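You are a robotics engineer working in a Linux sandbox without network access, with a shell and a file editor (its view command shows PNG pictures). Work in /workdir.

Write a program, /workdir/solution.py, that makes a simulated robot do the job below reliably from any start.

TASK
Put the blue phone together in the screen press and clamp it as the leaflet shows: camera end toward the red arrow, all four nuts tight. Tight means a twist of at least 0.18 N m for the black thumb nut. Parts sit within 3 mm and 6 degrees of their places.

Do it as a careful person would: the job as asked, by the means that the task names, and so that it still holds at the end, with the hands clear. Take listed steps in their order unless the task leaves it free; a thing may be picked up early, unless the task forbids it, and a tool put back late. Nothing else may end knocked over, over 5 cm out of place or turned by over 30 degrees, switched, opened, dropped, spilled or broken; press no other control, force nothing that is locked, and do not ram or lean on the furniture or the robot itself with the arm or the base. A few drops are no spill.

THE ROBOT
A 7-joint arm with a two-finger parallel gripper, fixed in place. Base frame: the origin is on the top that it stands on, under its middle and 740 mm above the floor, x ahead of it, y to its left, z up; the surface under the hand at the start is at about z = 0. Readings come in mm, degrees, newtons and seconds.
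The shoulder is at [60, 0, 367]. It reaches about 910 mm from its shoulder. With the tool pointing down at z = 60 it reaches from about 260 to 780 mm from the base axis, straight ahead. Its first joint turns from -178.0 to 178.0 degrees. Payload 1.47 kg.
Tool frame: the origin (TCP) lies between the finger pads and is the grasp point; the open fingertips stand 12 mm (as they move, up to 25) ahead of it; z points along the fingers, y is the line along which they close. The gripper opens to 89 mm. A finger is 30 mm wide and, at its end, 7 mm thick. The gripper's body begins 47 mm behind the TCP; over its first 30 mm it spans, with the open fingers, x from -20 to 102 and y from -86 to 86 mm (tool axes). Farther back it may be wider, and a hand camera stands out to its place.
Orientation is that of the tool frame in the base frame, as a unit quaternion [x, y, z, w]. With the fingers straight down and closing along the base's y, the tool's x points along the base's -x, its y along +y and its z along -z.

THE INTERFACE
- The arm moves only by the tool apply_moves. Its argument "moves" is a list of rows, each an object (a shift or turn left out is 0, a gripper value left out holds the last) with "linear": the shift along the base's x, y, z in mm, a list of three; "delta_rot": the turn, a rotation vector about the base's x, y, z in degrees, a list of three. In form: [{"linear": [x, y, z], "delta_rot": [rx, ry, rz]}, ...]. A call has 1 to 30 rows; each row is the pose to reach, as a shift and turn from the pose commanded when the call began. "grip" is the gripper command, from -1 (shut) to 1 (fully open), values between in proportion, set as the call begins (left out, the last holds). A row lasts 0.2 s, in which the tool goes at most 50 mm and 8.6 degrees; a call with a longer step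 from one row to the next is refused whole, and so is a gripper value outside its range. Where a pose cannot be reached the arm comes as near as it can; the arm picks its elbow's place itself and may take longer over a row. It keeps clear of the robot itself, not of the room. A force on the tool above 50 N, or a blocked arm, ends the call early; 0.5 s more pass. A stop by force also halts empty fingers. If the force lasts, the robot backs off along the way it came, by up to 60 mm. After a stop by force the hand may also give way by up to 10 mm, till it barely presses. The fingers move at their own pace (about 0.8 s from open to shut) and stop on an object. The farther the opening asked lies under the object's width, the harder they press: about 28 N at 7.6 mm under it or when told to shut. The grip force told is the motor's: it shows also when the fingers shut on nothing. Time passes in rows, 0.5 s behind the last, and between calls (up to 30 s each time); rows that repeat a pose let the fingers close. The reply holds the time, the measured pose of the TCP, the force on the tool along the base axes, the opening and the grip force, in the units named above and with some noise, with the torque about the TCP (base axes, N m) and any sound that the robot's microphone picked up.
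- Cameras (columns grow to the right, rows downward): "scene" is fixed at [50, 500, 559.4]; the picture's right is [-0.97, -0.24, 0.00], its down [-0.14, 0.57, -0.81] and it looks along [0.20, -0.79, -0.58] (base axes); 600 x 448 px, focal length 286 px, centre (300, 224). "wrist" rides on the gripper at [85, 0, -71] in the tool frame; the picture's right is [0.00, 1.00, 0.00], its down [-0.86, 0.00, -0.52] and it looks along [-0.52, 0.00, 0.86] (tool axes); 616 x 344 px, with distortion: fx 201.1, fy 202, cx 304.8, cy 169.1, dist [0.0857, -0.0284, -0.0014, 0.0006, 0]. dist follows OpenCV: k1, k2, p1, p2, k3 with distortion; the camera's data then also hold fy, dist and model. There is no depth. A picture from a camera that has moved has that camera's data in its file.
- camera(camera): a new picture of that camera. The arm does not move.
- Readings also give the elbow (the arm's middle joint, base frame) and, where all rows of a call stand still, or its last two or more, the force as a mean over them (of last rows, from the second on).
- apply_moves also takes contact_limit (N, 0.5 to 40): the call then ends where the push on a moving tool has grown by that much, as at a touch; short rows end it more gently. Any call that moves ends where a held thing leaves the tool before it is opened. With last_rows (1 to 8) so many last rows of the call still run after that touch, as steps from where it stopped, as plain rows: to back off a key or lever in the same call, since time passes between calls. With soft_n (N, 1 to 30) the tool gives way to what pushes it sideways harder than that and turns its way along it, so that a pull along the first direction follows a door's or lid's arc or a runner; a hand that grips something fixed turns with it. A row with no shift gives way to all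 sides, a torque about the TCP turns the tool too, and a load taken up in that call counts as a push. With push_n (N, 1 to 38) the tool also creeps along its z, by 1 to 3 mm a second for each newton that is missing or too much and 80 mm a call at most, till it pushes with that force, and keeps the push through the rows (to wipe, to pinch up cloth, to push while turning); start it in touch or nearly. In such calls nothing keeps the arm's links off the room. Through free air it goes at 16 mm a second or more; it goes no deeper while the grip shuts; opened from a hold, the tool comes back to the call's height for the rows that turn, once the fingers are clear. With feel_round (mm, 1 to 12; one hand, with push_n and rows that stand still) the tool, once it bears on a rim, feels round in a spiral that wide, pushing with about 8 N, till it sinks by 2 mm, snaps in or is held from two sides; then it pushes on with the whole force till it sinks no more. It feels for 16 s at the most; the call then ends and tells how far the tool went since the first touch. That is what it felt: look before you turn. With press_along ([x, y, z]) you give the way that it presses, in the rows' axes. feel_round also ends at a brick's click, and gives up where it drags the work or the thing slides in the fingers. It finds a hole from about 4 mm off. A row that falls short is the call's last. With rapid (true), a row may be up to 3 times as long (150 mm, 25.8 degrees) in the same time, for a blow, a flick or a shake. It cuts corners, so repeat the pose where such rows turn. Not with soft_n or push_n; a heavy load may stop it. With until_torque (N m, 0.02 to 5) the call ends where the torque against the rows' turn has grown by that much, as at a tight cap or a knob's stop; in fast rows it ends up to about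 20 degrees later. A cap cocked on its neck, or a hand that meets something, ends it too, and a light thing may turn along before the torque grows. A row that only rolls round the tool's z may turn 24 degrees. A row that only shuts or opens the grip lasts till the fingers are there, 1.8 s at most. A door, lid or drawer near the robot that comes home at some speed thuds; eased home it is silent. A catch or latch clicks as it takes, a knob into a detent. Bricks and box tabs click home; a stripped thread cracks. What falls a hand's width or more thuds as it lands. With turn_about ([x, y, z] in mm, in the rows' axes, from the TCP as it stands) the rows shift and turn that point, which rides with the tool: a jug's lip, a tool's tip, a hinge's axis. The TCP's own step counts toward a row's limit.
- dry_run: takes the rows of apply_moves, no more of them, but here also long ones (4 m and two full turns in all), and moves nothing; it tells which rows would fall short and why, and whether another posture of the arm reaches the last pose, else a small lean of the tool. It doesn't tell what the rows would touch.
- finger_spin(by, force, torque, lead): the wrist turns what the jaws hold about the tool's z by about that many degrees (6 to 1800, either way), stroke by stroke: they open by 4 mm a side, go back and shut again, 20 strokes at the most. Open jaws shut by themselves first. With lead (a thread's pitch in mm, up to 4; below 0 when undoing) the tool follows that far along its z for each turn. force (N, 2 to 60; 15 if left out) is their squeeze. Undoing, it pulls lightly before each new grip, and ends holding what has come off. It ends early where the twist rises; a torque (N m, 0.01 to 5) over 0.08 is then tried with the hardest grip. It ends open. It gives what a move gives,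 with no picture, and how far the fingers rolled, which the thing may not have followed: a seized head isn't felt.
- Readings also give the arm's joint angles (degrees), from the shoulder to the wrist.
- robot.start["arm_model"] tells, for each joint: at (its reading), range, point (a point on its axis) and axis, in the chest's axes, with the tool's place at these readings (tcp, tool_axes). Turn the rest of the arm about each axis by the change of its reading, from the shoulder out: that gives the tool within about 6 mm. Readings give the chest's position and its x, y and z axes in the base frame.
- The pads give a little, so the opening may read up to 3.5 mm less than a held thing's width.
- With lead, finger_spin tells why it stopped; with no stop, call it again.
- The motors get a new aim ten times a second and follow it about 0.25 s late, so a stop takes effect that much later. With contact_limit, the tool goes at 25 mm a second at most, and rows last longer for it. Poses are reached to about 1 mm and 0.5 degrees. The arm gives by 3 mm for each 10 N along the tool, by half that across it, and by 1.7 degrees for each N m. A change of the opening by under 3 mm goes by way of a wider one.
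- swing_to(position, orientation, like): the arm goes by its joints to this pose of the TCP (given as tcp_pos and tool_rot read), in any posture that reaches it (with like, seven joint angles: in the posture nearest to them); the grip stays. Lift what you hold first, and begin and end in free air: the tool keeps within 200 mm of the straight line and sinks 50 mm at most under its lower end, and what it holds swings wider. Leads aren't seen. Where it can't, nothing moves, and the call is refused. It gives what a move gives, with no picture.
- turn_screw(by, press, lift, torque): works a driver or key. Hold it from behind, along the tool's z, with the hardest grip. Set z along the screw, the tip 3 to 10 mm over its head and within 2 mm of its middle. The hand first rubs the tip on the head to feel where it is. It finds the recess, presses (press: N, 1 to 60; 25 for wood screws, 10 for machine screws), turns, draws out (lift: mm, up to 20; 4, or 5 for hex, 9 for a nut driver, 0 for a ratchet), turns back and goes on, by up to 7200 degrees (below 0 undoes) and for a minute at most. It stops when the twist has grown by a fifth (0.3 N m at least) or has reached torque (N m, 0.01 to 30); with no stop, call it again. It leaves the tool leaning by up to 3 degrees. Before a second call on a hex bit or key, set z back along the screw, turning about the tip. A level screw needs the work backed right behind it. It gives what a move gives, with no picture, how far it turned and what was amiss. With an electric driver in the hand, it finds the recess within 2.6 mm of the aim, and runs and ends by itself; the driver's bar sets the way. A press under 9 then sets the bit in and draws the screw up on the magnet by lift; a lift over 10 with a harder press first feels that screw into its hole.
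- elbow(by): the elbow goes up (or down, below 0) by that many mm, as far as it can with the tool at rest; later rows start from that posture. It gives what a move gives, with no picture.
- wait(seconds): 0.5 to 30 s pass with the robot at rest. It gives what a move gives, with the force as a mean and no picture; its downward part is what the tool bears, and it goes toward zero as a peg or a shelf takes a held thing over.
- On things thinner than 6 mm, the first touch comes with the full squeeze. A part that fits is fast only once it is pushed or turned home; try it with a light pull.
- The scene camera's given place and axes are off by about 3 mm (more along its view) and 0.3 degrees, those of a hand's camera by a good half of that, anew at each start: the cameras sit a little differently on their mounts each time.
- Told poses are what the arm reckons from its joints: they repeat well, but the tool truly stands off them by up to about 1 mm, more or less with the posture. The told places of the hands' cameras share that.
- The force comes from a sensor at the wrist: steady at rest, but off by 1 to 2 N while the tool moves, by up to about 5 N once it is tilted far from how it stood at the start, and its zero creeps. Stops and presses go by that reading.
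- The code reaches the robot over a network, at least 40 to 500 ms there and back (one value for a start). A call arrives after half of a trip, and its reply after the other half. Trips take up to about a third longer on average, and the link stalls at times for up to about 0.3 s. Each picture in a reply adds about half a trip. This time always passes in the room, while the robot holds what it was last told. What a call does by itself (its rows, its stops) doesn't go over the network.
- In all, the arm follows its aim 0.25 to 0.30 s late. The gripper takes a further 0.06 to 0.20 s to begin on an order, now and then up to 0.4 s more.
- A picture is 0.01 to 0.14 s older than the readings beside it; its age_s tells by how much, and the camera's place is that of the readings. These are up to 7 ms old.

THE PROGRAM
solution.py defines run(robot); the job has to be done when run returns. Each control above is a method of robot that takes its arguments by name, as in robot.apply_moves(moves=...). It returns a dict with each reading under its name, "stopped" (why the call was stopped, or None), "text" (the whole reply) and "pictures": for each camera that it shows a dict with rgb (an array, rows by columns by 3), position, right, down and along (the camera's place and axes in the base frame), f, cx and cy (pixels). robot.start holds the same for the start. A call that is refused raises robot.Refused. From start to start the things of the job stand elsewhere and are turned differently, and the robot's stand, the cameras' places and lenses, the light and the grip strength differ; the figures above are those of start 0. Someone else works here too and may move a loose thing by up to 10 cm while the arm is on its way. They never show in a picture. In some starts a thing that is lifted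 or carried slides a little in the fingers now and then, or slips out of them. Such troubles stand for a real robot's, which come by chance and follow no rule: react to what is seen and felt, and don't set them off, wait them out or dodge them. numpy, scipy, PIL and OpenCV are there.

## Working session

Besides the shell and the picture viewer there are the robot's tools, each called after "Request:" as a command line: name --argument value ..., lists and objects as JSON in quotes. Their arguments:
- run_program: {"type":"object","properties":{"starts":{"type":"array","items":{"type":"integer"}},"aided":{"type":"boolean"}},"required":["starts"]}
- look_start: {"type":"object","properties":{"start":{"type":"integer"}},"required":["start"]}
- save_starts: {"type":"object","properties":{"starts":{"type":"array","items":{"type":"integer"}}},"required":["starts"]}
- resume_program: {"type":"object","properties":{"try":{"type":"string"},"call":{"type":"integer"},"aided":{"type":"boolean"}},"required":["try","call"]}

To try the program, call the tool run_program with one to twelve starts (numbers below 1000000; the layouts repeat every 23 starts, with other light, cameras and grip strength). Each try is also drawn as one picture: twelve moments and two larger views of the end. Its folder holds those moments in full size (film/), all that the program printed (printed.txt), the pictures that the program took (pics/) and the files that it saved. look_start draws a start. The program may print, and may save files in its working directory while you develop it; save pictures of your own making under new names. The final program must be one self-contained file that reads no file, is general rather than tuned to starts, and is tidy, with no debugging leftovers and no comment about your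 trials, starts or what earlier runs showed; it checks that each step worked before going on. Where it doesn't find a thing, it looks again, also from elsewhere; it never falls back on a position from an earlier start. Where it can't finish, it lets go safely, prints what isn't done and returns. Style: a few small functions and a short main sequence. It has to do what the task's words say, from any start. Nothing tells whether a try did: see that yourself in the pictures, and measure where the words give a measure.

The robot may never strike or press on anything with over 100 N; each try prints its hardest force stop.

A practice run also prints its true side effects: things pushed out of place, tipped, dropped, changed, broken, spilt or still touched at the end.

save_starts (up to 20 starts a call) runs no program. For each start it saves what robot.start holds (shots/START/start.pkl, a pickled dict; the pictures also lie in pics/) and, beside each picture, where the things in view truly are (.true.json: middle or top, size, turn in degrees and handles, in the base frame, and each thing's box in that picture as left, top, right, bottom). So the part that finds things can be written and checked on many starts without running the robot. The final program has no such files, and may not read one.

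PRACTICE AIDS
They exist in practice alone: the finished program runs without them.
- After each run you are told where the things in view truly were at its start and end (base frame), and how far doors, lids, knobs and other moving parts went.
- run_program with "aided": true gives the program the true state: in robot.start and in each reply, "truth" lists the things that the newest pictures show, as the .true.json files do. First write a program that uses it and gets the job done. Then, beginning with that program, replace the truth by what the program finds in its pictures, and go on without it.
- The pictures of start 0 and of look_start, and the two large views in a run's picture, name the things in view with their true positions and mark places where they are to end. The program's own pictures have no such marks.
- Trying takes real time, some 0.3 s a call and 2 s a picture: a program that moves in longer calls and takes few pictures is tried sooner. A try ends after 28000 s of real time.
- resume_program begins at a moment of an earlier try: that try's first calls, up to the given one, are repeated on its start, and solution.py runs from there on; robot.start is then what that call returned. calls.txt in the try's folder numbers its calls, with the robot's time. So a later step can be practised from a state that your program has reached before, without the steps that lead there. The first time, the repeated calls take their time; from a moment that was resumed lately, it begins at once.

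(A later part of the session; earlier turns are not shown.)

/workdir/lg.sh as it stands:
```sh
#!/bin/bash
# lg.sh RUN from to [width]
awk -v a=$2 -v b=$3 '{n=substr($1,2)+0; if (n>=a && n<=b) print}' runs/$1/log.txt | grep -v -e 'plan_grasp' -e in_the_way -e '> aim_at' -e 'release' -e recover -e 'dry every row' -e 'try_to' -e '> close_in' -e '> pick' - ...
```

```bash
cd /workdir && cat src/g_handle.py
```

```text
# ---------------------------------------------------------------- handling parts


def look_down_on(arm, bench, thing):
    roll = np.clip(to_polar(arm.hand)[3], -60, 60) + RANDOM.uniform(-25, 25)
    return look_at(arm, bench, thing.pose[:3, 3], 130 + 1.2 * thing.kind.shape.size, roll)


def inspect(arm, bench, thing):
    """Looks down on where a part was last seen; returns the view, and the part as it lies now."""
    view, found, count = look_down_on(arm, bench, thing), thing, len(bench.loose(thing.kind))
    if not bench.astray(thing):
        take_stock(bench, view, thing.pose[:3, 3] * (1 - UP), 125)
        found = min(bench.loose(thing.kind), key=lambda other: apart(thing, other), default=None)
    if found and apart(thing, found) < 20:
        if measure(found, [view], bench.besides(found)) > SURE:
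            bench.unmap(found)
            return view, found
        bench.things.remove(found)
    if len(bench.loose(thing.kind)) < count and (thing.sureness > 0.62 or bench.astray(thing)):
        raise Lost(thing, "is gone")
    raise Setback(f"the {thing.kind.name} is not where it seemed to be")


def choose(arm, bench, seat):
    """The loose part to use for a seat: one that has gone astray, else the surest and handiest."""
    def effort(thing):
        grasp = plan_grasp(bench, thing, seat, bench.besides(thing))
        doubt = ramp(thing.sureness, 0.75, 0.5)
        return min(grasp.cost if grasp else 15, 15) + 40 * doubt - 100 * bench.astray(thing)

    return min(bench.loose(seat.kind), key=effort)


def close_in(arm, bench, thing, seat, views):
    """Brings the open hand to just short of a part, measuring it again there; returns the grasp."""
    others, last = bench.besides(thing), None
    for _ in range(6):
        grasp = plan_grasp(bench, thing, seat, others, last)
        if not grasp:
            break
        if last and unlike(grasp.hand, last.hand) < 9:
            return grasp
        with bench.trying(grasp):
            arm.set_fingers(grasp.opening)
            if travel(arm, bench, [grasp.hand @ STAND_OFF], then=inv(STAND_OFF)) is None:
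                bench.failed_grasps.append(grasp.hand)
                continue
            views, last, now = views[-1:] + [arm.look()], grasp, copy(thing)
            if min(measure(now, views, others), refine(now, views[-1:], STILL, others).sureness) < FAINT:
                raise Setback(f"the {thing.kind.name} has moved")
        thing.pose = now.pose
    raise Setback(f"no way to take the {thing.kind.name}")


def pick(arm, bench, thing, grasp):
    """Goes in, feeling for the ground if the part is thin, closes the fingers and lifts."""
    if abs(arm.opening - grasp.opening) > 2:
        arm.set_fingers(grasp.opening)
    arm.follow([grasp.hand @ STAND_OFF, *line(grasp.hand @ STAND_OFF, grasp.hand, 3.5)], contact_limit=4)
    on_top = thing.kind is BOARD and grasp.width < 30
    if arm.arrived and (on_top or carry(thing.pose, thing.kind.shape.rim)[:, 2].max() < 6.5):
        swing = tip_depth(grasp.width) - tip_depth(arm.opening)
        arm.move(at(z=-swing - 3.5) @ grasp.hand, step=0.6, contact_limit=2)
        arm.settle(at(z=swing) @ arm.hand, (1, 1, 0.25))
    elif arm.arrived:
        arm.settle(grasp.hand, (1 if thing.kind.period else 0.3, 1, 0.5))
    if (arm.hand - grasp.hand)[2, 3] < 2.5:
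        arm.set_fingers(grasp.width - 10)
        if -4 < arm.opening - grasp.width < 2:
            arm.load, arm.hold = thing, inv(grasp.hand) @ thing.pose
            arm.hold[[0, 2], 3] -= carry(inv(grasp.hand), arm.hand[:3, 3])[[0, 2]]
            if any(arm.move(lifted, step=5, contact_limit=12) for lifted in [at(z=14) @ arm.aim] * 2):
                return
        arm.load = None
        arm.set_fingers(grasp.opening)
    bench.failed_grasps.append(grasp.hand)
    arm.move(grasp.hand @ STAND_OFF)
    raise Setback(f"the fingers missed the {thing.kind.name}")


def check_hold(arm):
    """Measures how the part sits in the fingers now; returns the view."""
    view = arm.look()
    from_hand = copy(view)
    from_hand.hand = at()
    turn = 0.4 if arm.load.kind.period else 0.01
    same, slid = Thing(arm.load.kind, arm.hold), Thing(arm.load.kind, arm.hold)
    same.sureness = fit_edges(same, [from_hand], [1, 0.2, 0.15, 0.1, 0.1, turn])
    search_pose(slid, [from_hand], np.array([3.5, 0.3, 3, 0.5, 6, turn]), ignore="pale")
    slid.sureness = fit_edges(slid, [from_hand], [3, 0.2, 3, 0.5, 4, turn])
    before, after = (from_hand.project(slid.kind.shape.rim, hold) for hold in (arm.hold, slid.pose))
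    has_slid = slid.sureness > same.sureness + 0.1 and np.median(norm(after - before, axis=1)) > 3
    arm.hold = slid.pose if has_slid else same.pose
    arm.load.pose = arm.hand @ arm.hold
    if has_slid:
        raise Setback(f"the {slid.kind.name} has slid in the fingers")
    return view


def release(arm, bench):
    """Opens the fingers as far as there is room, and draws the hand back."""
    thing, arm.load = arm.load, None
    gaps = [gap for gap in (12, 7) if room(arm.hand[None], hand_balls(arm.opening + gap), bench.besides(thing))[0] > 0]
    arm.set_fingers(arm.opening + max(gaps, default=4.5))
    arm.move(arm.aim @ STAND_OFF, step=12)


def put_aside(arm, bench):
    """Lays the held part on a free patch of the bench."""
    above = travel(arm, bench, at(z=22) @ free_places(arm, bench), lower=22)
    if above is None:
        raise Setback(f"no place to put the {arm.load.kind.name} down")
    arm.move(at(z=-26) @ above, step=2.5, contact_limit=3)
    thing = arm.load
    release(arm, bench)
    if thing.tumbled:
        raise Lost(thing, "may have toppled")


def slide_leaflet(arm, bench, leaflet, shift):
    """Pushes a leaflet sideways by its edge with the shut fingers, and looks where it stands then."""
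    way = np.sign(shift)
    push = [*leaflet.pose[:3, 0] * (shift + 22 * way), 0, 0, 0]
    starts = np.array([leaflet.pose @ pose((-247 * way, y, 0), (lean, slant, 0)) @ DOWN @ at(z=-8, yaw=roll)
                       for slant, y, lean, roll in product((0, -20, 20), (0, -50), (-25, -5, -40), (0, 180))])
    good = True
    for hands in (starts, pose(push[:3]) @ starts):
        good &= in_reach(hands) & (strain(hands) < 0.5) & bench.clears(hands, hand_balls(0), 40)
        good &= room(hands, hand_balls(0), bench.besides(leaflet)) > 10
    good &= room(starts, hand_balls(0), [leaflet]) > 12
    arm.set_fingers(0)
    start = travel(arm, bench, starts[good][:6])
    if start is None:
        raise Setback("the leaflet's edge is out of reach")
    arm.move(nudge(start, push), step=4, contact_limit=10)
    gone = between(start, arm.hand)[:3] - 22 * way * leaflet.pose[:3, 0]
    arm.move(nudge(start, [*gone, 0, 0, 0]), step=10)
    arm.move(arm.aim @ at(z=-60))
    leaflet.pose = pose(gone) @ leaflet.pose
    nearby = nudge(leaflet.pose, RANDOM.normal(size=(6000, 6)) * [12, 12, 0, 0, 0, 3])
    leaflet.pose = fit_leaflet(nearby, look_round(arm, bench, carry(leaflet.pose, (0, -150, 0)), 380) or [arm.look()])


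def make_room(arm, bench, thing):
    """Slides a leaflet aside if it keeps the hand from the part; returns whether it had to."""
    leaflet = min(bench.homes, key=lambda other: apart(thing, other))
    shift = leaflet_shift(bench, thing, leaflet) if apart(thing, leaflet) < 400 else 0
    if abs(shift) > 10:
        slide_leaflet(arm, bench, leaflet, shift)
    return abs(shift) > 10


def put_leaflets_back(arm, bench):
    for (leaflet, home), _ in product(bench.homes.items(), range(3)):
        with suppress(Setback):
            if abs(leaflet.local(home)[0]) > 12:
                slide_leaflet(arm, bench, leaflet, leaflet.local(home)[0])
    if any(norm(leaflet.local(home)) > 40 for leaflet, home in bench.homes.items()):
        print("Not done: put the leaflet back.")


def aim_at_seat(arm, bench, seat):
    """From a picture of the held part over its seat: the pose of the hand that seats it."""
    view, known = check_hold(arm), seat.base(bench)
    base = copy(known)
    fit_edges(base, [view], [0.3, 0.3, 0.1, 0.02, 0.02, 0.05], bench.besides(known), windows=(2, 1.5, 1, 1))
    hands = seat.hands(base, arm.hold, arm.opening)
    return hands[unlike(hands, arm.hand).argmin()]


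def insert(arm, bench, seat):
    """Carries the held part over its seat and lowers it in, feeling for the way if it catches."""
    kind = seat.kind
    hands = seat_hands(bench, seat, arm.hold, arm.opening)[:3]
    clear = kind.mouth + 9 - (hands @ arm.hold)[:, 2, 3].min(initial=kind.mouth)
    if travel(arm, bench, at(z=clear) @ hands, lower=clear) is None:
        raise Setback(f"the {kind.name} does not get to its place as it is held")
    for _ in range(3):
        goal = aim_at_seat(arm, bench, seat)
        arm.move(at(z=clear - 3) @ goal, contact_limit=6)
        if seat.holder is BODY:
            arm.move(goal, step=2, contact_limit=3)
            return arm.settle(goal, (0.2, 0.4, 0.5))
        arm.move(at(z=-2) @ goal, step=2, contact_limit=4)
        if kind is NUT:
            return None
        if (arm.hand - goal)[2, 3] > 1.5:
            arm.follow([arm.aim] * 3, push_n=8, feel_round=3)
        if (arm.hand - goal)[2, 3] < 2.2:
            return None
        arm.move(at(z=clear + (goal - arm.hand)[2, 3]) @ arm.hand, step=6)
    raise Setback(f"the {kind.name} does not go in")


def press_home(arm, bench, seat):
    """Feels with shut fingers whether a part is down in the phone body, and works it in if it is not."""
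    top = seat.poses(seat.base(bench))[0] @ at(z=seat.kind.shape.rim[:, 2].max())
    hands = top @ pose(tip_depth(0) * UP, np.array([[90], [-90], [0], [180]]) * UP) @ DOWN
    arm.set_fingers(0)
    above = travel(arm, bench, at(z=14) @ hands[np.argsort(wrist_roll(hands) + [0, 0, 99, 99])], lower=14)
    if above is None:
        return False
    goal = at(z=-14) @ above
    for _ in range(4):
        empty = arm.move(at(z=-3.7) @ goal, step=1.2, contact_limit=2.5)
        down = (arm.hand - goal)[2, 3] < 1.5
        if not down:
            arm.follow([arm.aim] * 3, push_n=5, feel_round=3)
        arm.follow([at(z=8) @ arm.aim, above])
        if down:
            return not empty
    return False


def spin_tight(arm):
    """Turns the nut under the hand until the twist says that it is tight; returns whether it does."""
    arm.load, lowest = None, arm.hand[2, 3] - 10
    for _ in range(7):
        arm.note(arm.robot.finger_spin(by=1800, lead=1.0, torque=TIGHT))
        tight = "torque asked" in (arm.stopped or "")
        if arm.opening < 33:
            arm.set_fingers(38)
        if tight or arm.hand[2, 3] < lowest:
            break
    clear = arm.aim @ STAND_OFF
    arm.follow([*line(arm.aim, clear, 12), *line(clear, nudge(clear, [0, 0, 0, 0, 0, arm.joints[6]]), 12)])
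    arm.lift_elbow()
    return tight


def tighten(arm, bench, seat):
    """Puts the fingers round a nut that is on its post, and turns it tight."""
    hands = seat_hands(bench, seat, inv(at(z=3 + tip_depth(26)) @ DOWN), 26)
    arm.set_fingers(38)
    above = travel(arm, bench, hands[:3] @ STAND_OFF, then=inv(STAND_OFF))
    return above is not None and arm.move(above @ inv(STAND_OFF), step=4, contact_limit=4) and spin_tight(arm)


def misfit(arm, bench, thing, seat):
    """Looks at a part from two sides; returns its offset from the seat, 1 being as much as is allowed."""
    views, base = [arm.look(), look_down_on(arm, bench, thing)], seat.base(bench)
    if measure(thing, views, bench.besides(thing, bench.press)) < FAINT:
        return np.inf
    off = min((between(place, thing.pose) for place in seat.poses(base)), key=norm)
    return max(norm(off[:3]) / 2.6, norm(off[3:5]) / 5, abs(off[5]) / 5 * bool(thing.kind.period))


def is_seated(arm, bench, thing, seat):
    """Whether the part is in its seat; one that is nearly there is helped in."""
    off = misfit(arm, bench, thing, seat)
    if seat.holder is BODY:
        return off < 2.5 and press_home(arm, bench, seat)
    if seat.kind is NUT and 1 < off < 2.2:
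        return tighten(arm, bench, seat) and misfit(arm, bench, thing, seat) < 1
    return off < 1


def bring(arm, bench, thing, seat):
    """Takes a part to its seat, or else one step nearer: to a handier place, or clear of its neighbour."""
    view, thing = inspect(arm, bench, thing)
    if make_room(arm, bench, thing):
        view, thing = inspect(arm, bench, thing)
    blocker = in_the_way(bench, thing)
    if blocker:
        view, thing = inspect(arm, bench, blocker)
    grasp = close_in(arm, bench, thing, None if blocker else seat, [view])
    pick(arm, bench, thing, grasp)
    if not grasp.direct:
        return put_aside(arm, bench)
    insert(arm, bench, seat)
    if seat.kind is NUT:
        spin_tight(arm)
    else:
        release(arm, bench)
    thing.pose[2, 3] = seat.poses(seat.base(bench))[0, 2, 3]


def fill(arm, bench, seat):
    """Gets a part into a seat, going by what is seen after each step and each setback."""
    reason = "it does not sit right"
    for _ in range(16):
        if not bench.loose(seat.kind):
            search(arm, bench, seat.kind)
        try:
            if arm.load:
                put_aside(arm, bench)
            thing = choose(arm, bench, seat)
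            if bench.on_press(thing) and not thing.tumbled and is_seated(arm, bench, thing, seat):
                thing.placed = True
                return
            bring(arm, bench, thing, seat)
        except Lost as lost:
            reason, bench.things = lost, [thing for thing in bench.things if thing is not lost.thing]
            may_drop_in = lost.thing.kind is seat.kind and not seat.kind.shape.small
            search_near(arm, bench, lost.thing.kind, lost.thing.pose[:3, 3], seat.poses(seat.base(bench))[:may_drop_in])
        except (Setback, arm.robot.Refused) as setback:
            reason = setback
    raise Setback(reason)


def check_nut(arm, bench, seat):
    """Tries a nut once more, now that the others bear on the plate too."""
    for _ in range(3):
        with suppress(Setback, arm.robot.Refused):
            if tighten(arm, bench, seat):
                return
    raise Setback("a nut does not come tight")


def withdraw(arm, bench):
    """Lays down what is still held, and takes the hand away from the work."""
    for _ in range(3):
        with suppress(Setback):
            if arm.load:
                put_aside(arm, bench)
    with suppress(Setback):
        if arm.load:
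            arm.move(at(z=-arm.aim[2, 3]) @ arm.aim, step=4, contact_limit=3)
            release(arm, bench)
        put_leaflets_back(arm, bench)
        look_at(arm, bench, bench.press.pose[:3, 3], 320)


def run(robot):
    arm, bench = Arm(robot), None
    steps = [(fill, seat, f"fit a {seat.kind.name}") for seat in SEATS]
    steps += [(check_nut, seat, "try a nut for tightness") for seat in SEATS if seat.kind is NUT]
    try:
        bench = find_press(arm)
        gauge_press(arm, bench)
        survey(arm, bench)
        while steps:
            action, seat, _ = steps[0]
            action(arm, bench, seat)
            steps.pop(0)
        print("The phone is assembled and clamped.")
    except (Setback, robot.Refused) as setback:
        print(f"Stopped: {setback}. Not done: {', '.join(name for _, _, name in steps)}.")
    if bench:
        withdraw(arm, bench)
```

```bash
cd /workdir && cat src/f_grasp.py; cat ed.py; cat build.sh
```

```text
# ---------------------------------------------------------------- choosing a grasp

@dataclass
class Seat:
    """Where a part belongs, in the frame of the press or of the phone body."""
    kind: Kind
    place: np.ndarray
    holder: Kind = PRESS

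    def base(self, bench):
        return next(thing for thing in bench.besides() if thing.kind is self.holder and thing.placed)

    def poses(self, base):
        return base.pose @ self.place @ pose(turn=np.arange(0, 360, self.kind.period or 15)[:, None] * UP)

    def hands(self, base, hold, width):
        """Poses of the hand from which a part held like this is let go."""
        tips = carry(inv(hold), finger_corners(width))[:, 2].min()
        return at(z=max(0, self.kind.rim - tips)) @ self.poses(base) @ inv(hold)


SEATS = [
    *(Seat(BLOCK, at(59 * a, 27.4 * b, 12, np.angle(a + b * 1j, deg=True) - 45)) for a, b in CORNERS),
    Seat(PAD, at(z=12)), Seat(BODY, at(z=20)),
    Seat(BATTERY, at(-13.8, 0, 1.5), BODY), Seat(BOARD, at(39.4, 0, 1.5), BODY),
    Seat(SCREEN, at(z=28)), Seat(PAD, at(z=30.4)), Seat(PLATE, at(z=38.4)),
    *(Seat(kind, at(86 * a, 40 * b, z)) for kind, z in ((BUFFER, 46.4), (NUT, 55.4)) for a, b in CORNERS)]


@dataclass
class Grasp:
    hand: np.ndarray
    width: float
    opening: float
    direct: bool        # whether the part can go to its seat without being put down on the way
    cost: float


def finger_corners(width, along=(15, -15)):
    return [(x, (width / 2 + 5) * side, tip_depth(width)) for x in along for side in (1, -1)]


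@cache
def excess_pitch(kind, pitch):
    """How far from flat a part held at this pitch is let go, as the hand has to stay off the bench."""
    period = 180 if kind.reversible else 360
    pitch = (pitch - 10 + period / 2) % period - period / 2
    return pitch - np.clip(pitch, -46, 46)


def slants(kind, tumbled):
    """Rows of roll, pitch and sideways shift of the fingers on a part, with a cost."""
    if tumbled:
        return [(roll, pitch, shift, abs(roll) / 3 + abs(excess_pitch(kind, pitch)) / 12 + abs(shift) / 8)
                for roll, pitch, shift in product((0, 12, -12), range(-176, 180, 8), (0, 8, -8))]
    level = [(0, shift, (shift / 10) ** 2) for shift in (0, 4, -4, 8, -8, 11.5, -11.5)]
    steep = [(s * pitch, -s * shift, pitch / 10) for s, pitch, shift in product((1, -1), range(4, 57, 4), (0, 7, 12))]
    return [(roll, pitch, shift, cost + abs(roll) / 3) for roll in (0, 7, -7, 14, -14, 21, -21)
            for pitch, shift, cost in level + steep if not (roll and pitch % 12)]


@cache
def grasp_table(kind, tumbled):
    """For each width: poses of the hand in the part's frame, their costs, and which are square."""
    roll, pitch, shift, cost = np.array(slants(kind, tumbled)).T
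    slanted = DOWN @ pose(turn=np.outer(roll, (1, 0, 0))) @ pose(turn=np.outer(pitch, (0, 1, 0)))
    square, table = (roll == 0) & (pitch == 0) & ((shift == 0) | (kind is not NUT)), {}
    for (x, y, bite, direction, width), flip in product(kind.grips + kind.spare_grips * tumbled, (0, 180)):
        height = (kind.shape.slabs[0].foot + kind.shape.height) / 2 if tumbled else bite
        deeper = np.where(tumbled, 3, width / 2 * np.sin(np.radians(abs(roll))))
        local = at(x, y, height, direction + flip) @ slanted @ pose(np.c_[-shift, 0 * shift, deeper - tip_depth(width)])
        if not tumbled:     # fingers that stand over the part stay at the height of their bite
            tips = carry(local, finger_corners(width, np.linspace(-15, 15, 11)))
            local[:, 2, 3] += ((bite - tips[..., 2]) * (kind.shape.outline_distance(tips) < 1)).max(1).clip(0)
        balls = np.r_[hand_balls(width + 6), hand_balls(width + 12)]
        fits = (kind.shape.distance(carry(local, balls[:, :3])) - balls[:, 3]).min(1) > -0.3
        table.setdefault(width, []).append((local[fits], cost[fits] + (x * x + y * y) / 625, square[fits]))
    return {width: [np.concatenate(column) for column in zip(*rows)] for width, rows in table.items()}


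def grip_depth(thing, hands, width):
    """How far the part reaches in between the finger pads, past their rounded edges."""
    x, up = np.array(list(product((0, 5, -5, 9, -9, 12, -12, 13.5, -13.5), np.geomspace(1.5, 18, 22)))).T
    depths = []
    for side in (1, -1):
        points = np.c_[x, np.full(len(x), side * (width / 2 - 2)), tip_depth(width) - up]
        inside = thing.distance(carry(hands, points)) < 0
        depths.append((inside * np.minimum(up - 1.2, 15 - abs(x))).max(1))
    return np.min(depths, 0).clip(0, 5.5)


def strain(hands):
    """A cost for poses near the limits of the arm."""
    return 4 * ramp(wrist_roll(hands), 135, 160) + ramp(stretch(hands), 632, 644) + 2 * ramp(stretch(hands), 160, 112)


def seat_hands(bench, seat, hold, width):
    """Those poses for letting go at the seat that are in reach and leave the fingers room, best first."""
    hands = seat.hands(seat.base(bench), hold, width)
    gaps = room(hands, hand_balls(width + 4), [thing for thing in bench.besides() if thing.placed] + bench.screens)
    good = in_reach(hands) & (wrist_roll(hands) < 150) & (gaps > -0.4)
    return hands[good][np.argsort(wrist_roll(hands[good]) - 20 * gaps[good].clip(0, 3))]


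def plan_grasp(bench, thing, seat, obstacles, near=None):
    """The best way to take a part, or None; seat is where it is to go next, if anywhere."""
    best, seat = None, None if thing.tumbled else seat
    for width, (local, cost, square) in grasp_table(thing.kind, thing.tumbled and thing.kind.shape.small).items():
        hands = thing.pose @ local
        wanted = grip_depth(thing, hands[square], width).max()
        hands[:, 2, 3] -= np.minimum(carry(hands, finger_corners(width))[..., 2].min(1) - (wanted > 3), 0)
        cost = cost + strain(hands) + thing.tumbled * (180 - tilt_of(hands)) / 40
        cost += 100 * ~(in_reach(hands) & in_reach(hands @ STAND_OFF))
        for failed in bench.failed_grasps:
            same_line = (abs(hands[:, :3, 1] @ failed[:3, 1]) > 0.95) & (norm((hands - failed)[:, :3, 3], axis=1) < 25)
            cost += 3 * ramp(unlike(hands, failed), 30, 5) + 1.5 * same_line
        if near:
            cost += ramp(unlike(hands, near.hand), 3, 12)
        for batch in np.array_split(np.argsort(cost), len(cost) // 60 + 1):
            if cost[batch[0]] > (best.cost if best else 50):
                break
            depth = grip_depth(thing, hands[batch], width) / wanted
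            crowding, openings = crowding_of(bench, hands[batch], width, obstacles)
            totals = cost[batch] + crowding + 8 * ramp(depth, 0.95, 0.35) + 100 * (depth < 0.35)
            for k, total, opening in sorted(zip(batch, totals, openings), key=lambda row: row[1]):
                if total < (best.cost if best else 50):
                    direct = bool(seat and square[k] and len(seat_hands(bench, seat, inv(local[k]), width)))
                    grasp = Grasp(hands[k], width, opening, direct, total + 5 * (not direct))
                    best = grasp if not best or grasp.cost < best.cost else best
    return best


def crowding_of(bench, hands, width, obstacles):
    """For each grasp: a cost for how tight and blind the way in is, and the opening that suits it best."""
    openings, costs = width + np.array([12, 7, 4]), []
    for opening, cost in zip(openings, (0, 0.8, 2.5)):
        balls = hand_balls(opening)
        gap = np.min([room(hands @ at(z=-back), balls, obstacles) for back in (0, 15, 35)], 0)
        overlap = bench.overlap(hands, balls) + bench.overlap(hands, balls + [0, 0, 0, 4]) / 20
        costs.append(cost + 4 * ramp(gap, 3.5, 0) + 100 * (gap < 0) + 4 * np.sqrt(overlap))
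    line_of_sight = np.linspace((10, 0, 8, 4), (50, 0, -52, 4), 6)
    return np.min(costs, 0) + 3 * ramp(bench.overlap(hands, line_of_sight), 0, 1), openings[np.argmin(costs, 0)]


def in_the_way(bench, thing):
    """A loose part that has to be moved before this one can be taken, or None."""
    neighbours = [other for other in bench.loose() if other is not thing and other.sureness > 0.6]
    for other in neighbours:
        rim = thing.local(carry(other.pose, other.kind.shape.rim))
        over = rim[thing.kind.shape.outline_distance(rim) < -2.5]
        if len(over) and over[:, 2].mean() > thing.kind.shape.slabs[0].top / 2 + 1:
            return other
    if neighbours and not plan_grasp(bench, thing, None, bench.besides(thing)):
        grasp = plan_grasp(bench, thing, None, bench.besides(thing, *neighbours))
        if grasp:
            return min(neighbours, key=lambda other: room(grasp.hand[None], hand_balls(grasp.opening), [other])[0])
    return None


def leaflet_shift(bench, thing, leaflet):
    """How far the leaflet has to slide along its own width to leave room for taking a part."""
    way, others = -np.sign(leaflet.local(thing.pose[:3, 3])[0]), bench.besides(leaflet, *bench.loose())
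    most = 115 + way * leaflet.local(bench.homes[leaflet])[0]
    for shift, spare in ((0, 4), (40, 20), (60, 25), (80, 25), (most, 5)):
        moved = Thing(PROP, leaflet.pose @ at(way * (shift - spare)))
        if shift <= most and plan_grasp(bench, thing, None, others + [moved]):
            return way * shift
    return 0


def laying_hand(kind, hold):
    """The pose of the hand that sets a part held like this down at the origin, as flat as it can."""
    hand = DOWN @ inv(hold) if kind.reversible and hold[2, 2] > 0.18 * hold[0, 2] else inv(hold)
    pitch = np.degrees(np.arctan2(hand[2, 0], -hand[2, 2]))
    hand = pose(turn=-excess_pitch(kind, pitch) * hand[:3, 1]) @ hand
    return at(z=-carry(hand @ hold, kind.shape.rim)[:, 2].min()) @ hand


def free_places(arm, bench):
    """Poses of the hand that lay what it holds on a free patch of the bench, best first."""
    size = arm.load.kind.shape.size
    covered = np.any([bench.covered_by(thing) for thing in bench.besides(arm.load, *bench.screens)], 0)
    space = cv2.distanceTransform((bench.bare & ~covered).astype("u1"), cv2.DIST_L2, 5) * bench.CELL - size
    cells = RANDOM.permutation(np.argwhere(space > min(10, space.max() - 8)))[:1500]
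    cells = tuple(np.resize(cells, (1500, 2)).T)
    flat = pose(bench.grid[cells], RANDOM.uniform(-180, 180, (1500, 1)) * UP)
    hands, again = flat @ laying_hand(arm.load.kind, arm.hold), flat @ at(z=25) @ DOWN
    cost = (unlike(hands, arm.hand) / 150 + 3 * ramp(space[cells], 40, 10) + 3 * ramp(wrist_roll(hands), 100, 150)
            + 5 * ramp(abs(stretch(again) - 410), 130, 230) + 5 * ramp(abs(stretch(hands) - 410), 130, 230))
    if arm.load.kind.period == 360:
        cost += 3 * ramp(abs(wrist_roll(again) - 90), 30, 70)
    good = in_reach(hands) & (room(hands, hand_balls(89), bench.besides(arm.load)) > 8)
    return hands[good][np.argsort(cost[good])][:40:8]
import re,glob
def _find(a):
    fs=[f for f in sorted(glob.glob('/workdir/src/[a-y]_*.py')) if a in open(f).read()]
    assert len(fs)==1,(a,fs);return fs[0]
def sub(a,b):
    f=_find(a);s=open(f).read();assert s.count(a)==1,(a,s.count(a));open(f,'w').write(s.replace(a,b))
def put(name,text):
    """replace a top-level def/class"""
    key=name if name.startswith('class ') else 'def '+name+'('
    f=_find('\n'+key);s=open(f).read();a=s.index('\n'+key)+1
    m=re.search(r'\n\n\n(?=\S)',s[a:]);b=a+m.start() if m else len(s.rstrip('\n'))
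    new=s[:a]+text.strip('\n')+s[b:] if text.strip() else s[:a].rstrip('\n')+s[b:]
    open(f,'w').write(new)
#!/bin/bash
# build.sh [final | extra files]
cd /workdir
if [ "$1" = final ]; then cat src/[a-y]_*.py > solution.py; else cat src/[a-y]_*.py "$@" src/z_hooks.py > solution.py; fi
python3 -m py_compile solution.py && wc -l solution.py
```

```bash
cd /workdir && cat src/d_plan.py src/e_survey.py src/z_hooks.py
```

```text
# ---------------------------------------------------------------- finding a way

class Bench:
    """What is known of the bench: fixed things, parts, and a map of whatever else covers it."""
    CELL, HALF = 4, 600

    def __init__(self, press, leaflets):
        self.press, self.things, self.failed_grasps = press, [], []
        wall = Thing(WALL, at(*carry(leaflets[0].pose, (0, 150, 0))[:2], yaw=yaw_of(press.pose)))
        self.screens = [Thing(STAND, at()), wall] + leaflets
        self.homes = {leaflet: leaflet.pose[:3, 3] for leaflet in leaflets}
        self.fixed = [press] + self.screens
        self.grid = square_grid(self.HALF, self.CELL) + press.pose[:3, 3]
        self.bare, self.heights = np.zeros(self.grid.shape[:2], bool), np.zeros(self.grid.shape[:2], "f4")

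    def besides(self, *these):
        return [thing for thing in self.fixed + self.things if thing not in these]

    def loose(self, kind=None):
        return [thing for thing in self.things if not thing.placed and kind in (None, thing.kind)]

    def on_press(self, thing):
        return PRESS.shape.outline_distance(self.press.local(thing.pose[:3, 3])) < 0

    def astray(self, thing):
        return thing.tumbled or thing.pose[2, 3] > 14 or self.on_press(thing)

    def rivals(self, thing):
        return [other for other in self.things if same_patch(thing, other) or same_patch(other, thing)]

    def admit(self, thing):
        """Notes a sighting, unless a surer one explains the same patch."""
        rivals = self.rivals(thing)
        if thing.sureness > SURE and all(thing.sureness > r.sureness and not self.astray(r) for r in rivals):
            self.things = [other for other in self.things if other not in rivals] + [thing]

    @contextmanager
    def trying(self, grasp):
        """Remembers a grasp that leads to a setback, so that another is chosen next."""
        try:
            yield
        except Setback:
            self.failed_grasps.append(grasp.hand)
            raise

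    def map_clutter(self, views):
        """Notes where the bench is bare, and elsewhere up to what height no view saw past what is there."""
        bare = cv2.erode((mosaic(views, "bare", self.grid, self.fixed) > 0.5).astype("u1"), np.ones((3, 3)))
        patches = cv2.connectedComponents(bare | self.covered_by(self.press, 20))[1]
        self.bare, solid = patches == patches[len(patches) // 2, len(patches) // 2], True
        for z in (2, 7, 12, 18, 25, 33, 42, 52, 64):
            points = self.grid + z * UP
            shown = np.array([view.shows(points, self.fixed) for view in views])
            bare = np.array([sample(view.maps["bare"], view.project(points)) for view in views])
            solid &= (bare * shown).sum(0) <= np.minimum(1.3, shown.sum(0) / 2)
            self.heights[solid] = z + 3
        for thing in [self.press] + [thing for thing in self.things if thing.sureness > 0.62]:
            self.unmap(thing)

    def unmap(self, thing):
        """Takes a recognised thing out of the clutter; under one that lies flat the bench is bare."""
        self.heights[self.covered_by(thing)] = 0
        if thing.pose[2, 3] < 1.5 and tilt_of(thing.pose) < 2:
            self.bare |= self.covered_by(thing, 14) & (self.heights == 0)

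    def covered_by(self, thing, margin=5):
        return thing.kind.shape.outline_distance(thing.local(self.grid)) < margin

    def read(self, chart, points):
        return sample(chart, (points - self.grid[0, 0])[..., :2] / self.CELL)

    def overlap(self, hands, balls):
        """For each pose of the hand, about how many of the balls dip into the clutter."""
        ring = np.array([(0.85 * np.cos(a), 0.85 * np.sin(a), -0.7) for a in np.arange(8) * np.pi / 4])
        points = carry(hands, balls[:, :3])[:, :, None] + balls[:, 3, None, None] * ring
        points = points.reshape(len(hands), -1, 3)
        return ramp(self.read(self.heights, points) - points[..., 2].clip(0), 0, 10).sum(1) / len(ring)

    def clears(self, hands, balls, floor):
        """For each pose of the hand, whether it keeps above that floor and well above the clutter."""
        centres = carry(hands, balls[:, :3])
        least = np.maximum(floor, self.read(cv2.dilate(self.heights, np.ones((9, 9))), centres) + 15)
        return (centres[..., 2] - balls[:, 3] > least).all(1)


def hand_balls(opening):
    """The hand as balls (x, y, z, radius) in the tool frame; the large ones include a margin."""
    y, tip = opening / 2, tip_depth(opening)
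    side = [(x, y + 3.5, tip - up, 3.5) for up in (3, 10) for x in (-12, -6, 0, 6, 12)]
    side += [(x, y + out, tip - 1, 1.3) for out in (1, 6) for x in (-14, 14)]
    side += [(x, y + 6, tip - up, 6) for up in (21, 31) for x in (-10, 0, 10)]
    side += [(-6, y + 10, tip - 45, 12), (6, y + 10, tip - 45, 12), (0, y + 18, tip - 60, 18),
             (0, y + 25, tip - 80, 22), (0, 15, -70, 26), (0, 38, -70, 26), (0, 22, -100, 42),
             (0, 22, -135, 42), (0, 45, -163, 22)]
    middle = [(-32, 0, -100, 28), (93, 0, -83, 25), (62, 0, -104, 22),
              (0, 0, -175, 46), (0, 0, -215, 46), (0, 0, -255, 55)]
    return np.array([np.multiply(ball, (1, s, 1, 1)) for ball in side for s in (1, -1)] + middle)


def body_balls(arm):
    """The hand as it is now, with what it holds."""
    if not arm.load:
        return hand_balls(arm.opening)
    rim = arm.load.kind.shape.rim
    rim = carry(arm.hold, rim[::len(rim) // 70 + 1])
    return np.r_[hand_balls(arm.opening), np.c_[rim, np.ones(len(rim))]]


def room(hands, balls, obstacles):
    """For each pose of the hand, the least gap between the obstacles and the balls or the forearm."""
    wrist = wrist_of(hands)[:, None]
    forearm = wrist + np.array([[0], [0.12], [0.25]]) * (SHOULDER + 120 * UP - wrist)
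    centres = np.concatenate([carry(hands, balls[:, :3]), forearm], 1)
    radii = np.broadcast_to(np.r_[balls[:, 3], 70, 65, 65], centres.shape[:2])
    gaps = np.where(radii > 10, centres[..., 2] - radii, 30)
    for thing in obstacles:
        near = np.square(centres - thing.pose[:3, 3]).sum(2) < (radii + thing.kind.shape.extent + 25) ** 2
        if near.any():
            gaps[near] = np.minimum(gaps[near], thing.distance(centres[near]) - radii[near])
    return gaps.min(1)


def routes(arm, bench, goal):
    """Clear ways to the goal, the lowest first: straight out, round the first joint, straight in."""
    balls, obstacles = body_balls(arm), bench.besides(arm.load)
    margin, floor = (7, 18) if arm.load else (12, 42)

    def in_open_air(hands):
        return (bench.clears(hands, balls, floor).all() and in_reach(hands).all()
                and room(hands, balls, obstacles).min() > margin)

    def exits(hand):
        least, found = min(room(hand[None], balls, obstacles)[0], 3) - 1, {}
        inward = (SHOULDER - hand[:3, 3]) / norm(SHOULDER - hand[:3, 3])
        outward = carry(at(yaw=to_polar(hand)[1]), (0.6, 0, 0.8))
        ways = (UP, -hand[:3, 2], inward if stretch(hand) > 220 else outward)
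        for length, way in product((0, 15, 30, 50, 80, 120, 180, 260, 340), ways):
            leg = line(hand, nudge(hand, [*(length * way), 0, 0, 0]), 10)
            if in_open_air(leg[-1:]) and room(leg, balls, obstacles).min() > least:
                found[tuple((length * way / 5).round())] = length * (2 - way[2]), leg[-1]
        return found.values()

    if room(goal[None], balls, obstacles)[0] < -1:
        return
    for (_, out), (_, into) in sorted(product(exits(arm.aim), exits(goal)), key=lambda p: p[0][0] + p[1][0]):
        if in_open_air(arc(out, into, 10)):
            step = 30 if arm.load else 38
            yield [*line(arm.aim, out, 25), out, *arc(out, into, step), into], line(into, goal, 20)


def travel(arm, bench, goals, lower=0, then=np.eye(4)):
    """Goes through free air to the first goal that it can get to and go on from; returns it, or None."""
    for goal in goals:
        for route, way_in in islice(routes(arm, bench, goal), 0, 11, 5):
            if arm.can_follow([*route[::-max(3, len(route) // 20)][::-1], goal, at(z=-lower) @ goal @ then]):
                if arm.follow(route) and (unlike(arm.aim, goal) < 1 or arm.follow(way_in, contact_limit=6)):
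                    arm.lift_elbow()
                    return goal
                if arm.stopped:
                    arm.move(at(z=15) @ arm.aim, contact_limit=10)
                    raise Setback("something is in the way of the hand")
                break
    return None


def untwist(arm, bench):
    """Work close to the column can turn the forearm over; high above the bench it is swung back."""
    azimuth = np.clip(to_polar(arm.hand)[1], -60, 60)
    high = from_polar([380, azimuth, 350, np.clip(to_polar(arm.hand)[3] + arm.joints[6] / 2, -120, 120), 0, 0])
    if travel(arm, bench, [high]) is not None:
        with suppress(arm.robot.Refused):
            turn = Rotation.from_matrix(high[:3, :3]).as_quat()
            arm.note(arm.robot.swing_to(position=high[:3, 3].tolist(), orientation=turn.tolist(),
                                        like=[float(azimuth), -15, 0, 130, 0, 60, 0]))


def viewpoints(arm, bench, target, distance, roll):
    """Poses of the hand from which the camera sees the target from above, the best first."""
    azimuth = to_polar(at(*target) @ DOWN)[1]
    wish, leeway = np.array([0, -14, roll, 0, -0.3]), np.array([12, 10, 50, 0.2, 0.12])
    drawn = wish + leeway * RANDOM.normal(size=(1000, 5)) * np.linspace(0.1, 2.5, 1000)[:, None]
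    drawn = drawn[(abs(drawn[:, 3:] - wish[3:]) < (0.7, 0.28)).all(1)]
    turns = Rotation.from_euler("xyz", drawn[:, :3] + [0, 0, azimuth], degrees=True)
    hands = pose(turn=turns.as_rotvec(degrees=True)) @ DOWN
    cameras = hands @ arm.mount
    rays = np.einsum("nij,nj->ni", cameras[:, :3, :3], np.c_[drawn[:, 3:], np.ones(len(drawn))])
    rays /= norm(rays, axis=1, keepdims=True)
    farther = RANDOM.choice([0, 0, 25, 50], len(rays))
    eyes = target - (distance + farther[:, None]) * rays
    hands[:, :3, 3] = eyes - cameras[:, :3, 3]
    cost = np.square((drawn - wish) / leeway).sum(1) + np.square(rays[:, :2] / 0.2).sum(1) + farther / 12
    cost += 12 * ramp(norm((wrist_of(hands) - SHOULDER)[:, :2], axis=1), 190, 120)
    balls = np.r_[hand_balls(89), hand_balls(arm.opening)]
    free = (in_reach(hands) & (wrist_roll(hands) < 140) & bench.clears(hands, balls, 43)
            & (room(hands, balls, bench.besides()) > 14))
    order = [k for k in np.argsort(cost) if free[k]]
    return list(islice((hands[k] for k in order if in_sight(target[None], eyes[k], bench.screens)[0]), 0, 60, 12))


def look_at(arm, bench, target, distance, roll=0):
    if abs(arm.joints[4]) > 80:
        untwist(arm, bench)
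    places = (hand for farther in (0, 30, 90) for hand in viewpoints(arm, bench, target, distance + farther, roll))
    if travel(arm, bench, places) is None:
        raise Setback("no place to look from")
    if arm.opening < 85:
        arm.set_fingers(89)
    return arm.look()


def look_round(arm, bench, target, distance):
    """Views of a place from three sides, as far as the arm gets there."""
    views = []
    for yaw in RANDOM.uniform(0, 120) + np.array([0, 120, 240, 60, 180, 300]):
        with suppress(Setback):
            if len(views) < 3:
                views.append(look_at(arm, bench, carry(at(*target, yaw), (0.45 * distance, 0, 0)), distance))
    return views


# ---------------------------------------------------------------- looking round

def find_press(arm):
    """Sweeps the camera high over the bench; returns the bench with its press and leaflets."""
    views = [View(arm.robot.start["pictures"]["wrist"], arm.hand, arm.mount, arm.opening)]
    arm.move(nudge(arm.aim, [0, 0, max(0, 330 - arm.aim[2, 3]), 0, 0, 0]), grip=1)
    for radius, azimuths in ((410, (-75, -38, 0, 38, 75)), (370, (90, 55, 20, -20, -55, -90))):
        for azimuth in azimuths:
            goal = from_polar([radius, azimuth, 330, 0, -24, 0])
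            arm.follow([*arc(arm.aim, goal, 38), goal])
            arm.lift_elbow()
            views.append(arm.look())
        score, place = max((found for view in views for found in spot_press(view)),
                           key=lambda found: found[0], default=(0, None))
        if score > 0.35:
            press = Thing(PRESS, place, placed=True)
            fit_edges(press, views, [8, 8, 0.01, 0.01, 0.01, 3], windows=(4, 3, 2, 2))
            return Bench(press, list(spot_leaflets(press, views)))
    raise Setback("the press is not to be seen")


def gauge_press(arm, bench):
    """Looks at the press from all sides, which also shows how the camera sits on the hand."""
    views = []
    for roll, distance, (a, b) in zip(range(-120, 121, 30), cycle((170, 220, 270)), cycle(CORNERS)):
        with suppress(Setback):
            views.append(look_at(arm, bench, carry(bench.press.pose, (65 * a, 45 * b, 12)), distance, roll))
    if len(views) < 4:
        raise Setback("the press cannot be seen from close by")
    search_pose(bench.press, views, np.array([5, 5, 0.01, 0.01, 0.01, 4]))
    arm.mount = calibrate(bench.press, views)


def share_in_picture(thing, view, others):
    points = thing.kind.shape.spots[thing.kind.shape.slabs[0].colour][0]
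    return view.shows(carry(thing.pose, points), others).mean()


def same_patch(thing, other):
    """Whether the thing claims a patch of colour that belongs to the other."""
    if apart(thing, other) > thing.kind.shape.size + other.kind.shape.size:
        return False
    colour = thing.kind.shape.slabs[0].colour
    points, sign = thing.kind.shape.spots[colour]
    points = other.local(carry(thing.pose, points[sign > 0]))
    stacked = other.placed and points[:, 2].mean() > other.kind.shape.colours.get(colour, 0) + 3
    claimed = max((other.kind.shape.pattern(c, points) > 0).mean() for c in (colour, thing.kind.shape.tint))
    return claimed > 0.25 and not stacked


def take_stock(bench, view, middle, half, kinds=PARTS):
    """Brings the list of loose parts up to date round a place; a known part may show less clearly."""
    for kind in kinds:
        known = [thing for thing in bench.loose(kind) if abs(thing.pose[:2, 3] - middle[:2]).max() < half
                 and share_in_picture(thing, view, bench.screens) > 0.93 and not bench.astray(thing)]
        bench.things = [thing for thing in bench.things if thing not in known]
        for thing in [*known, *spot(kind, [view], middle, half, bench.screens)]:
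            share, before = share_in_picture(thing, view, bench.screens), thing.sureness
            if share > 0.6 and all(other.distance(thing.pose[:3, 3] + UP) > 0 for other in bench.fixed):
                now = share * measure(thing, [view], bench.besides(*bench.rivals(thing), *bench.loose(kind)))
                thing.sureness = max(now, (now + before) / 2) if now > FAINT else now
                bench.admit(thing)


def lookouts(bench):
    """Places that cover the bench round the press, in the order of a sweep."""
    steps = np.arange(-2, 3) * 155
    places = np.array([(x, y, 0) for row, x in enumerate(steps) for y in steps[::(-1) ** row]])
    return carry(bench.press.pose, places + RANDOM.uniform(-15, 15, places.shape) * (1 - UP))


def survey(arm, bench):
    """Looks over the whole bench and notes the parts and the clutter on it."""
    views = []
    for place in lookouts(bench):
        with suppress(Setback):
            views.append(look_at(arm, bench, place, 280))
            take_stock(bench, views[-1], place, 150)
            views[-1].keep_only("bare")
    bench.map_clutter(views)


def search_near(arm, bench, kind, place, guesses=()):
    """Looks round a place for a part that is not on the list, at a guessed pose or lying anyhow, and notes it."""
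    views = look_round(arm, bench, place * (1 - UP), 250)
    for thing in (Thing(kind, guess) for guess in guesses if views):
        if measure(thing, views, bench.besides()) > 0.62:
            return bench.things.append(thing)
    known = [thing for thing in bench.things
             if thing.kind.shape.tint == kind.shape.tint and (thing.kind.shape.small or not thing.placed)]
    specks = spot_specks(kind, views, place, known, bench.fixed) if views else ()
    for speck in islice((speck for speck in specks if bench.read(bench.heights, speck[None]) < max(3, speck[2] - 3)), 2):
        close_views = look_round(arm, bench, speck, 130 + 1.2 * kind.shape.size) or views
        thing = find_attitude(kind, speck, close_views, bench.besides())
        if tilt_of(thing.pose) < 12:
            thing.tumbled = False
            measure(thing, close_views, bench.besides())
        if thing.sureness > SURE:
            return bench.things.append(thing)
    for view in views:
        take_stock(bench, view, place * (1 - UP), 160, [kind])


def search(arm, bench, kind):
    """Goes over the bench again, from the press outward, until a part of this kind turns up."""
    places = sorted(lookouts(bench)[::2], key=lambda place: norm(bench.press.local(place)))
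    for place in places + list(lookouts(bench)[1::2]):
        search_near(arm, bench, kind, place)
        if bench.loose(kind):
            return
    raise Setback(f"no {kind.name} is to be seen")


# ================= DEV HOOKS
import pickle, time, traceback
np.set_printoptions(precision=1,suppress=True,linewidth=200)
_S={'views':[], 'arm':None,'bench':None,'n':0}
_T0=time.time();_LOG=open('log.txt','w')
def L(*a):
    print(f"[{_S['n']}]",*a,file=_LOG,flush=True)
def tw(T):
    return f"({T[0,3]:.1f},{T[1,3]:.1f},{T[2,3]:.1f} y{yaw_of(T):.1f} t{tilt_of(T):.1f})"
def _fmt(x):
    if isinstance(x,Thing): return f"{x.kind.name.split()[-1]}{tw(x.pose)}s{x.sureness:.2f}"
    if isinstance(x,Kind): return x.name
    if isinstance(x,np.ndarray): return tw(x) if x.shape==(4,4) else str(x) if x.size<7 else f'arr{x.shape}'
    if isinstance(x,(Arm,Bench,View)): return ''
    if isinstance(x,(list,tuple)): return '['+' '.join(_fmt(y) for y in x[:4])+']'
    if isinstance(x,float): return f'{x:.2f}'
    if hasattr(x,'__dataclass_fields__'): return '{'+' '.join(k+'='+_fmt(getattr(x,k)) for k in x.__dataclass_fields__)+'}'
    return str(x)
class _Rob:
    def __init__(s,r): s._r=r; s.start=r.start; s.Refused=r.Refused
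    def __getattr__(s,n):
        def f(**k):
            if _S['n']-_S.get('fill',_S['n'])>330: raise RuntimeError('dev cap')
            r=getattr(s._r,n)(**k);_S['n']+=1;_S['reply']=r
            if n=='dry_run':
                if not r["text"].startswith("every row"): L('   dry',r['text'][:200])
            elif n!='camera':
                L('   ',n,len(k.get('moves',[])),{a:(round(b,2) if isinstance(b,float) else b) for a,b in k.items() if a!='moves'},r['time_s'],r['tcp_pos'],'F',r['wrist_force'],'op',r['opening'],r['finger_force'],'j57',*[int(r['joint angles'][k]) for k in (4,6)],'el',r['elbow'][2],r['text'].split('time_s')[0][:150],*[t[:110].replace('\n','; ') for t in r['text'].split('chest axes')[1].split('\n',1)[1:]])
            return r
        return f
def _snap():
    b=_S['bench']
    return [(t.kind.name,t.pose.copy(),t.sureness,t.placed) for t in b.fixed+b.things] if b else []
_look=Arm.look
def _look2(s):
    if _S['views']: _S['views'][-1]['after']=_snap()
    v=_look(s);v.n=_S['n']
    _S['views'].append(dict(n=_S['n'],hand=v.hand,mount=v.mount,op=s.opening,before=_snap(),hold=s.hold if s.load else None,load=s.load and s.load.kind.name,truth=_S['reply'].get('truth')));L('   look',tw(v.pose));return v
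Arm.look=_look2
_binit=Bench.__init__
def _binit2(s,*a): _binit(s,*a);_S['bench']=s;L('bench',_fmt(a[0]),[(tw(inv(a[0].pose)@l.pose@at(y=-150))) for l in a[1]])
Bench.__init__=_binit2
def _wrap(name,loud=False):
    g=globals()
    if name not in g: return
    f=g[name]
    def w(*a,**k):
        if name=='fill': _S['fill']=_S['n']
        L('>',name,*[_fmt(x) for x in a],k or '');t=time.process_time()
        try: r=f(*a,**k)
        except Exception as e:
            L('!',name,repr(e))
            if loud: print(f"[{_S['n']}]",e)
            raise
        L('<',name,_fmt(r),*[_fmt(x) for x in a if isinstance(x,Thing)],f'cpu {time.process_time()-t:.1f}');return r
    g[name]=w
for _n in 'slide_leaflet leaflet_shift gauge_press survey plan_grasp misfit untwist press_home spin_tight release inspect close_in pick put_aside insert aim_at_seat search_near search find_attitude tighten in_the_way fill'.split(): _wrap(_n)
_si=Setback.__init__
def _si2(s,m):
    _si(s,m)
    if isinstance(m,str) and 'no place to look' not in m: print(f"[{_S['n']}]",m)
Setback.__init__=_si2
_ch=check_hold
def check_hold(arm):
    h=arm.hold;v=_ch(arm);L('   hold',tw(h),'change',between(h,arm.hold))
    for t in _S['reply'].get('truth') or []:
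        c=t.get('centre',t.get('middle'))
        if c and arm.load.kind.name in t['name'] and norm(c-arm.load.pose[:3,3])<30: L('   true',c,t['yaw'],t['tilt'],t['foot_top_z'],'mine',tw(arm.load.pose))
    return v
_run=run
def run(robot):
    try: _run(_Rob(robot))
    except Exception: print(traceback.format_exc()[-500:])
    b=_S['bench']
    if _S['views']: _S['views'][-1]['after']=_snap()
    if b:
        for t in b.things: L('end',_fmt(t),tw(inv(b.press.pose)@t.pose),t.placed)
    pickle.dump(dict(views=_S['views'],bare=b and b.bare,heights=b and b.heights.astype('u1'),grid0=b and b.grid[0,0]),open('state.pkl','wb'))
    print('calls',_S['n'],'pics',len(_S['views']),'cpu %.0f'%time.process_time(),'wall %.0f'%(time.time()-_T0))
```

```bash
cd /workdir && ls runs | tail -12; ./lg.sh 24s99 546 552 400; ./lg.sh 24s104 230 234 400
```

```text
023_start4
023_start6
023_start8
023_start9
024_start100
024_start102
024_start104
024_start93
024_start94
024_start96
024_start97
024_start99awk: fatal: cannot open file `runs/24s99/log.txt' for reading: No such file or directory
awk: fatal: cannot open file `runs/24s104/log.txt' for reading: No such file or directory
```

```bash
cd /workdir && ./lg.sh 024_start99 546 552 420; ./lg.sh 024_start104 230 234 420; ./lg.sh 024_start93 720 724 420; ./lg.sh 024_start99 728 732 420;
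```

```text
[546] mv 8 {} 1131.5 [599.8,54.6,76.6] F [0.6,0.6,-0.3] op 29.5 0.1 j57 -19 63 
[547] mv 1 {'cl': 6} 1133.0 [600.1,54.6,61.3] F [0.2,0.3,-0.1] op 29.5 0.1 j57 -20 63 
[548] look (658.2,-5.4,129.4 y-134.7 t148.6)
[548] < close_in {hand=(599.5,54.5,26.0 y-45.0 t180.0) width=18 opening=30 direct=True cost=0.00} buffer(599.5,54.5,-0.6 y0.0 t0.0)s0.89
[549] mv 12 {'cl': 4} 1138.0 [600.2,54.3,31.7] F [0.2,0.5,-0.6] op 29.5 0.1 j57 -20 64 row 12: touch
[550] mv 2 {} 1139.2 [599.4,54.4,60.6] F [0.4,0.1,-0.1] op 29.5 0.0 j57 -19 63 
[550] ! pick Setback('the fingers missed the buffer')
[552] mv 7 {} 1142.2 [545.1,88.3,76.3] F [0.4,0.2,-0.1] op 29.5 0.2 j57 -45 89 
[230] elbow 0 {'by': 200} 517.0 [357.8,302.1,65.5] F [0.8,0.1,0.0] op 35.1 0.0 j57 -23 67 
[231] look (442.7,293.8,136.0 y-94.6 t148.7)
[231] < close_in {hand=(357.8,301.5,30.2 y-4.3 t180.0) width=28 opening=35 direct=True cost=1.90} block(363.8,301.0,-0.5 y-94.3 t0.0)s0.89
[232] mv 11 {'cl': 4} 521.5 [358.4,302.1,36.4] F [0.7,0.6,-0.1] op 35.1 0.0 j57 -27 70 row 11: touch
[233] mv 2 {} 522.9 [356.6,300.6,65.3] F [0.5,0.3,0.4] op 35.1 0.1 j57 -23 67 
[233] ! pick Setback('the fingers missed the corner block')
[720] mv 2 {'cl': 6} 2244.2 [414.1,-685.9,51.9] F [-1.2,-0.8,-0.3] op 32.4 0.1 j57 28 -84 
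[721] look (418.8,-690.1,157.0 y-120.1 t163.4)
[721] < close_in {hand=(436.0,-699.2,28.8 y-30.0 t132.0) width=26 opening=33 direct=False cost=11.37} nut(447.9,-706.0,-0.1 y-0.0 t0.0)s0.81
[722] mv 12 {'cl': 4} 2249.6 [433.9,-698.2,31.4] F [-1.3,-0.9,-0.4] op 32.8 0.1 j57 26 -81 row 12: touch
[723] mv 2 {} 2251.1 [413.5,-684.9,52.0] F [-1.0,-0.8,-0.3] op 32.8 0.1 j57 28 -84 
[723] ! pick Setback('the fingers missed the thumb nut')
[728] elbow 0 {'by': 200} 1720.1 [592.5,-68.3,62.7] F [0.4,0.3,-0.7] op 37.9 0.1 j57 -23 8 
[729] look (676.0,-69.8,130.8 y-89.9 t148.6)
[729] < close_in {hand=(592.5,-68.0,27.8 y0.0 t180.0) width=26 opening=38 direct=True cost=0.00} nut(592.5,-68.0,-0.1 y0.0 t0.0)s0.82
[730] mv 12 {'cl': 4} 1723.9 [593.1,-68.7,33.4] F [-0.1,0.1,-0.3] op 37.9 0.0 j57 -41 19  row 12: touch
[731] mv 2 {} 1725.2 [591.8,-68.4,62.5] F [0.4,-0.6,-0.6] op 37.9 0.0 j57 -39 18 
[731] ! pick Setback('the fingers missed the thumb nut')
```

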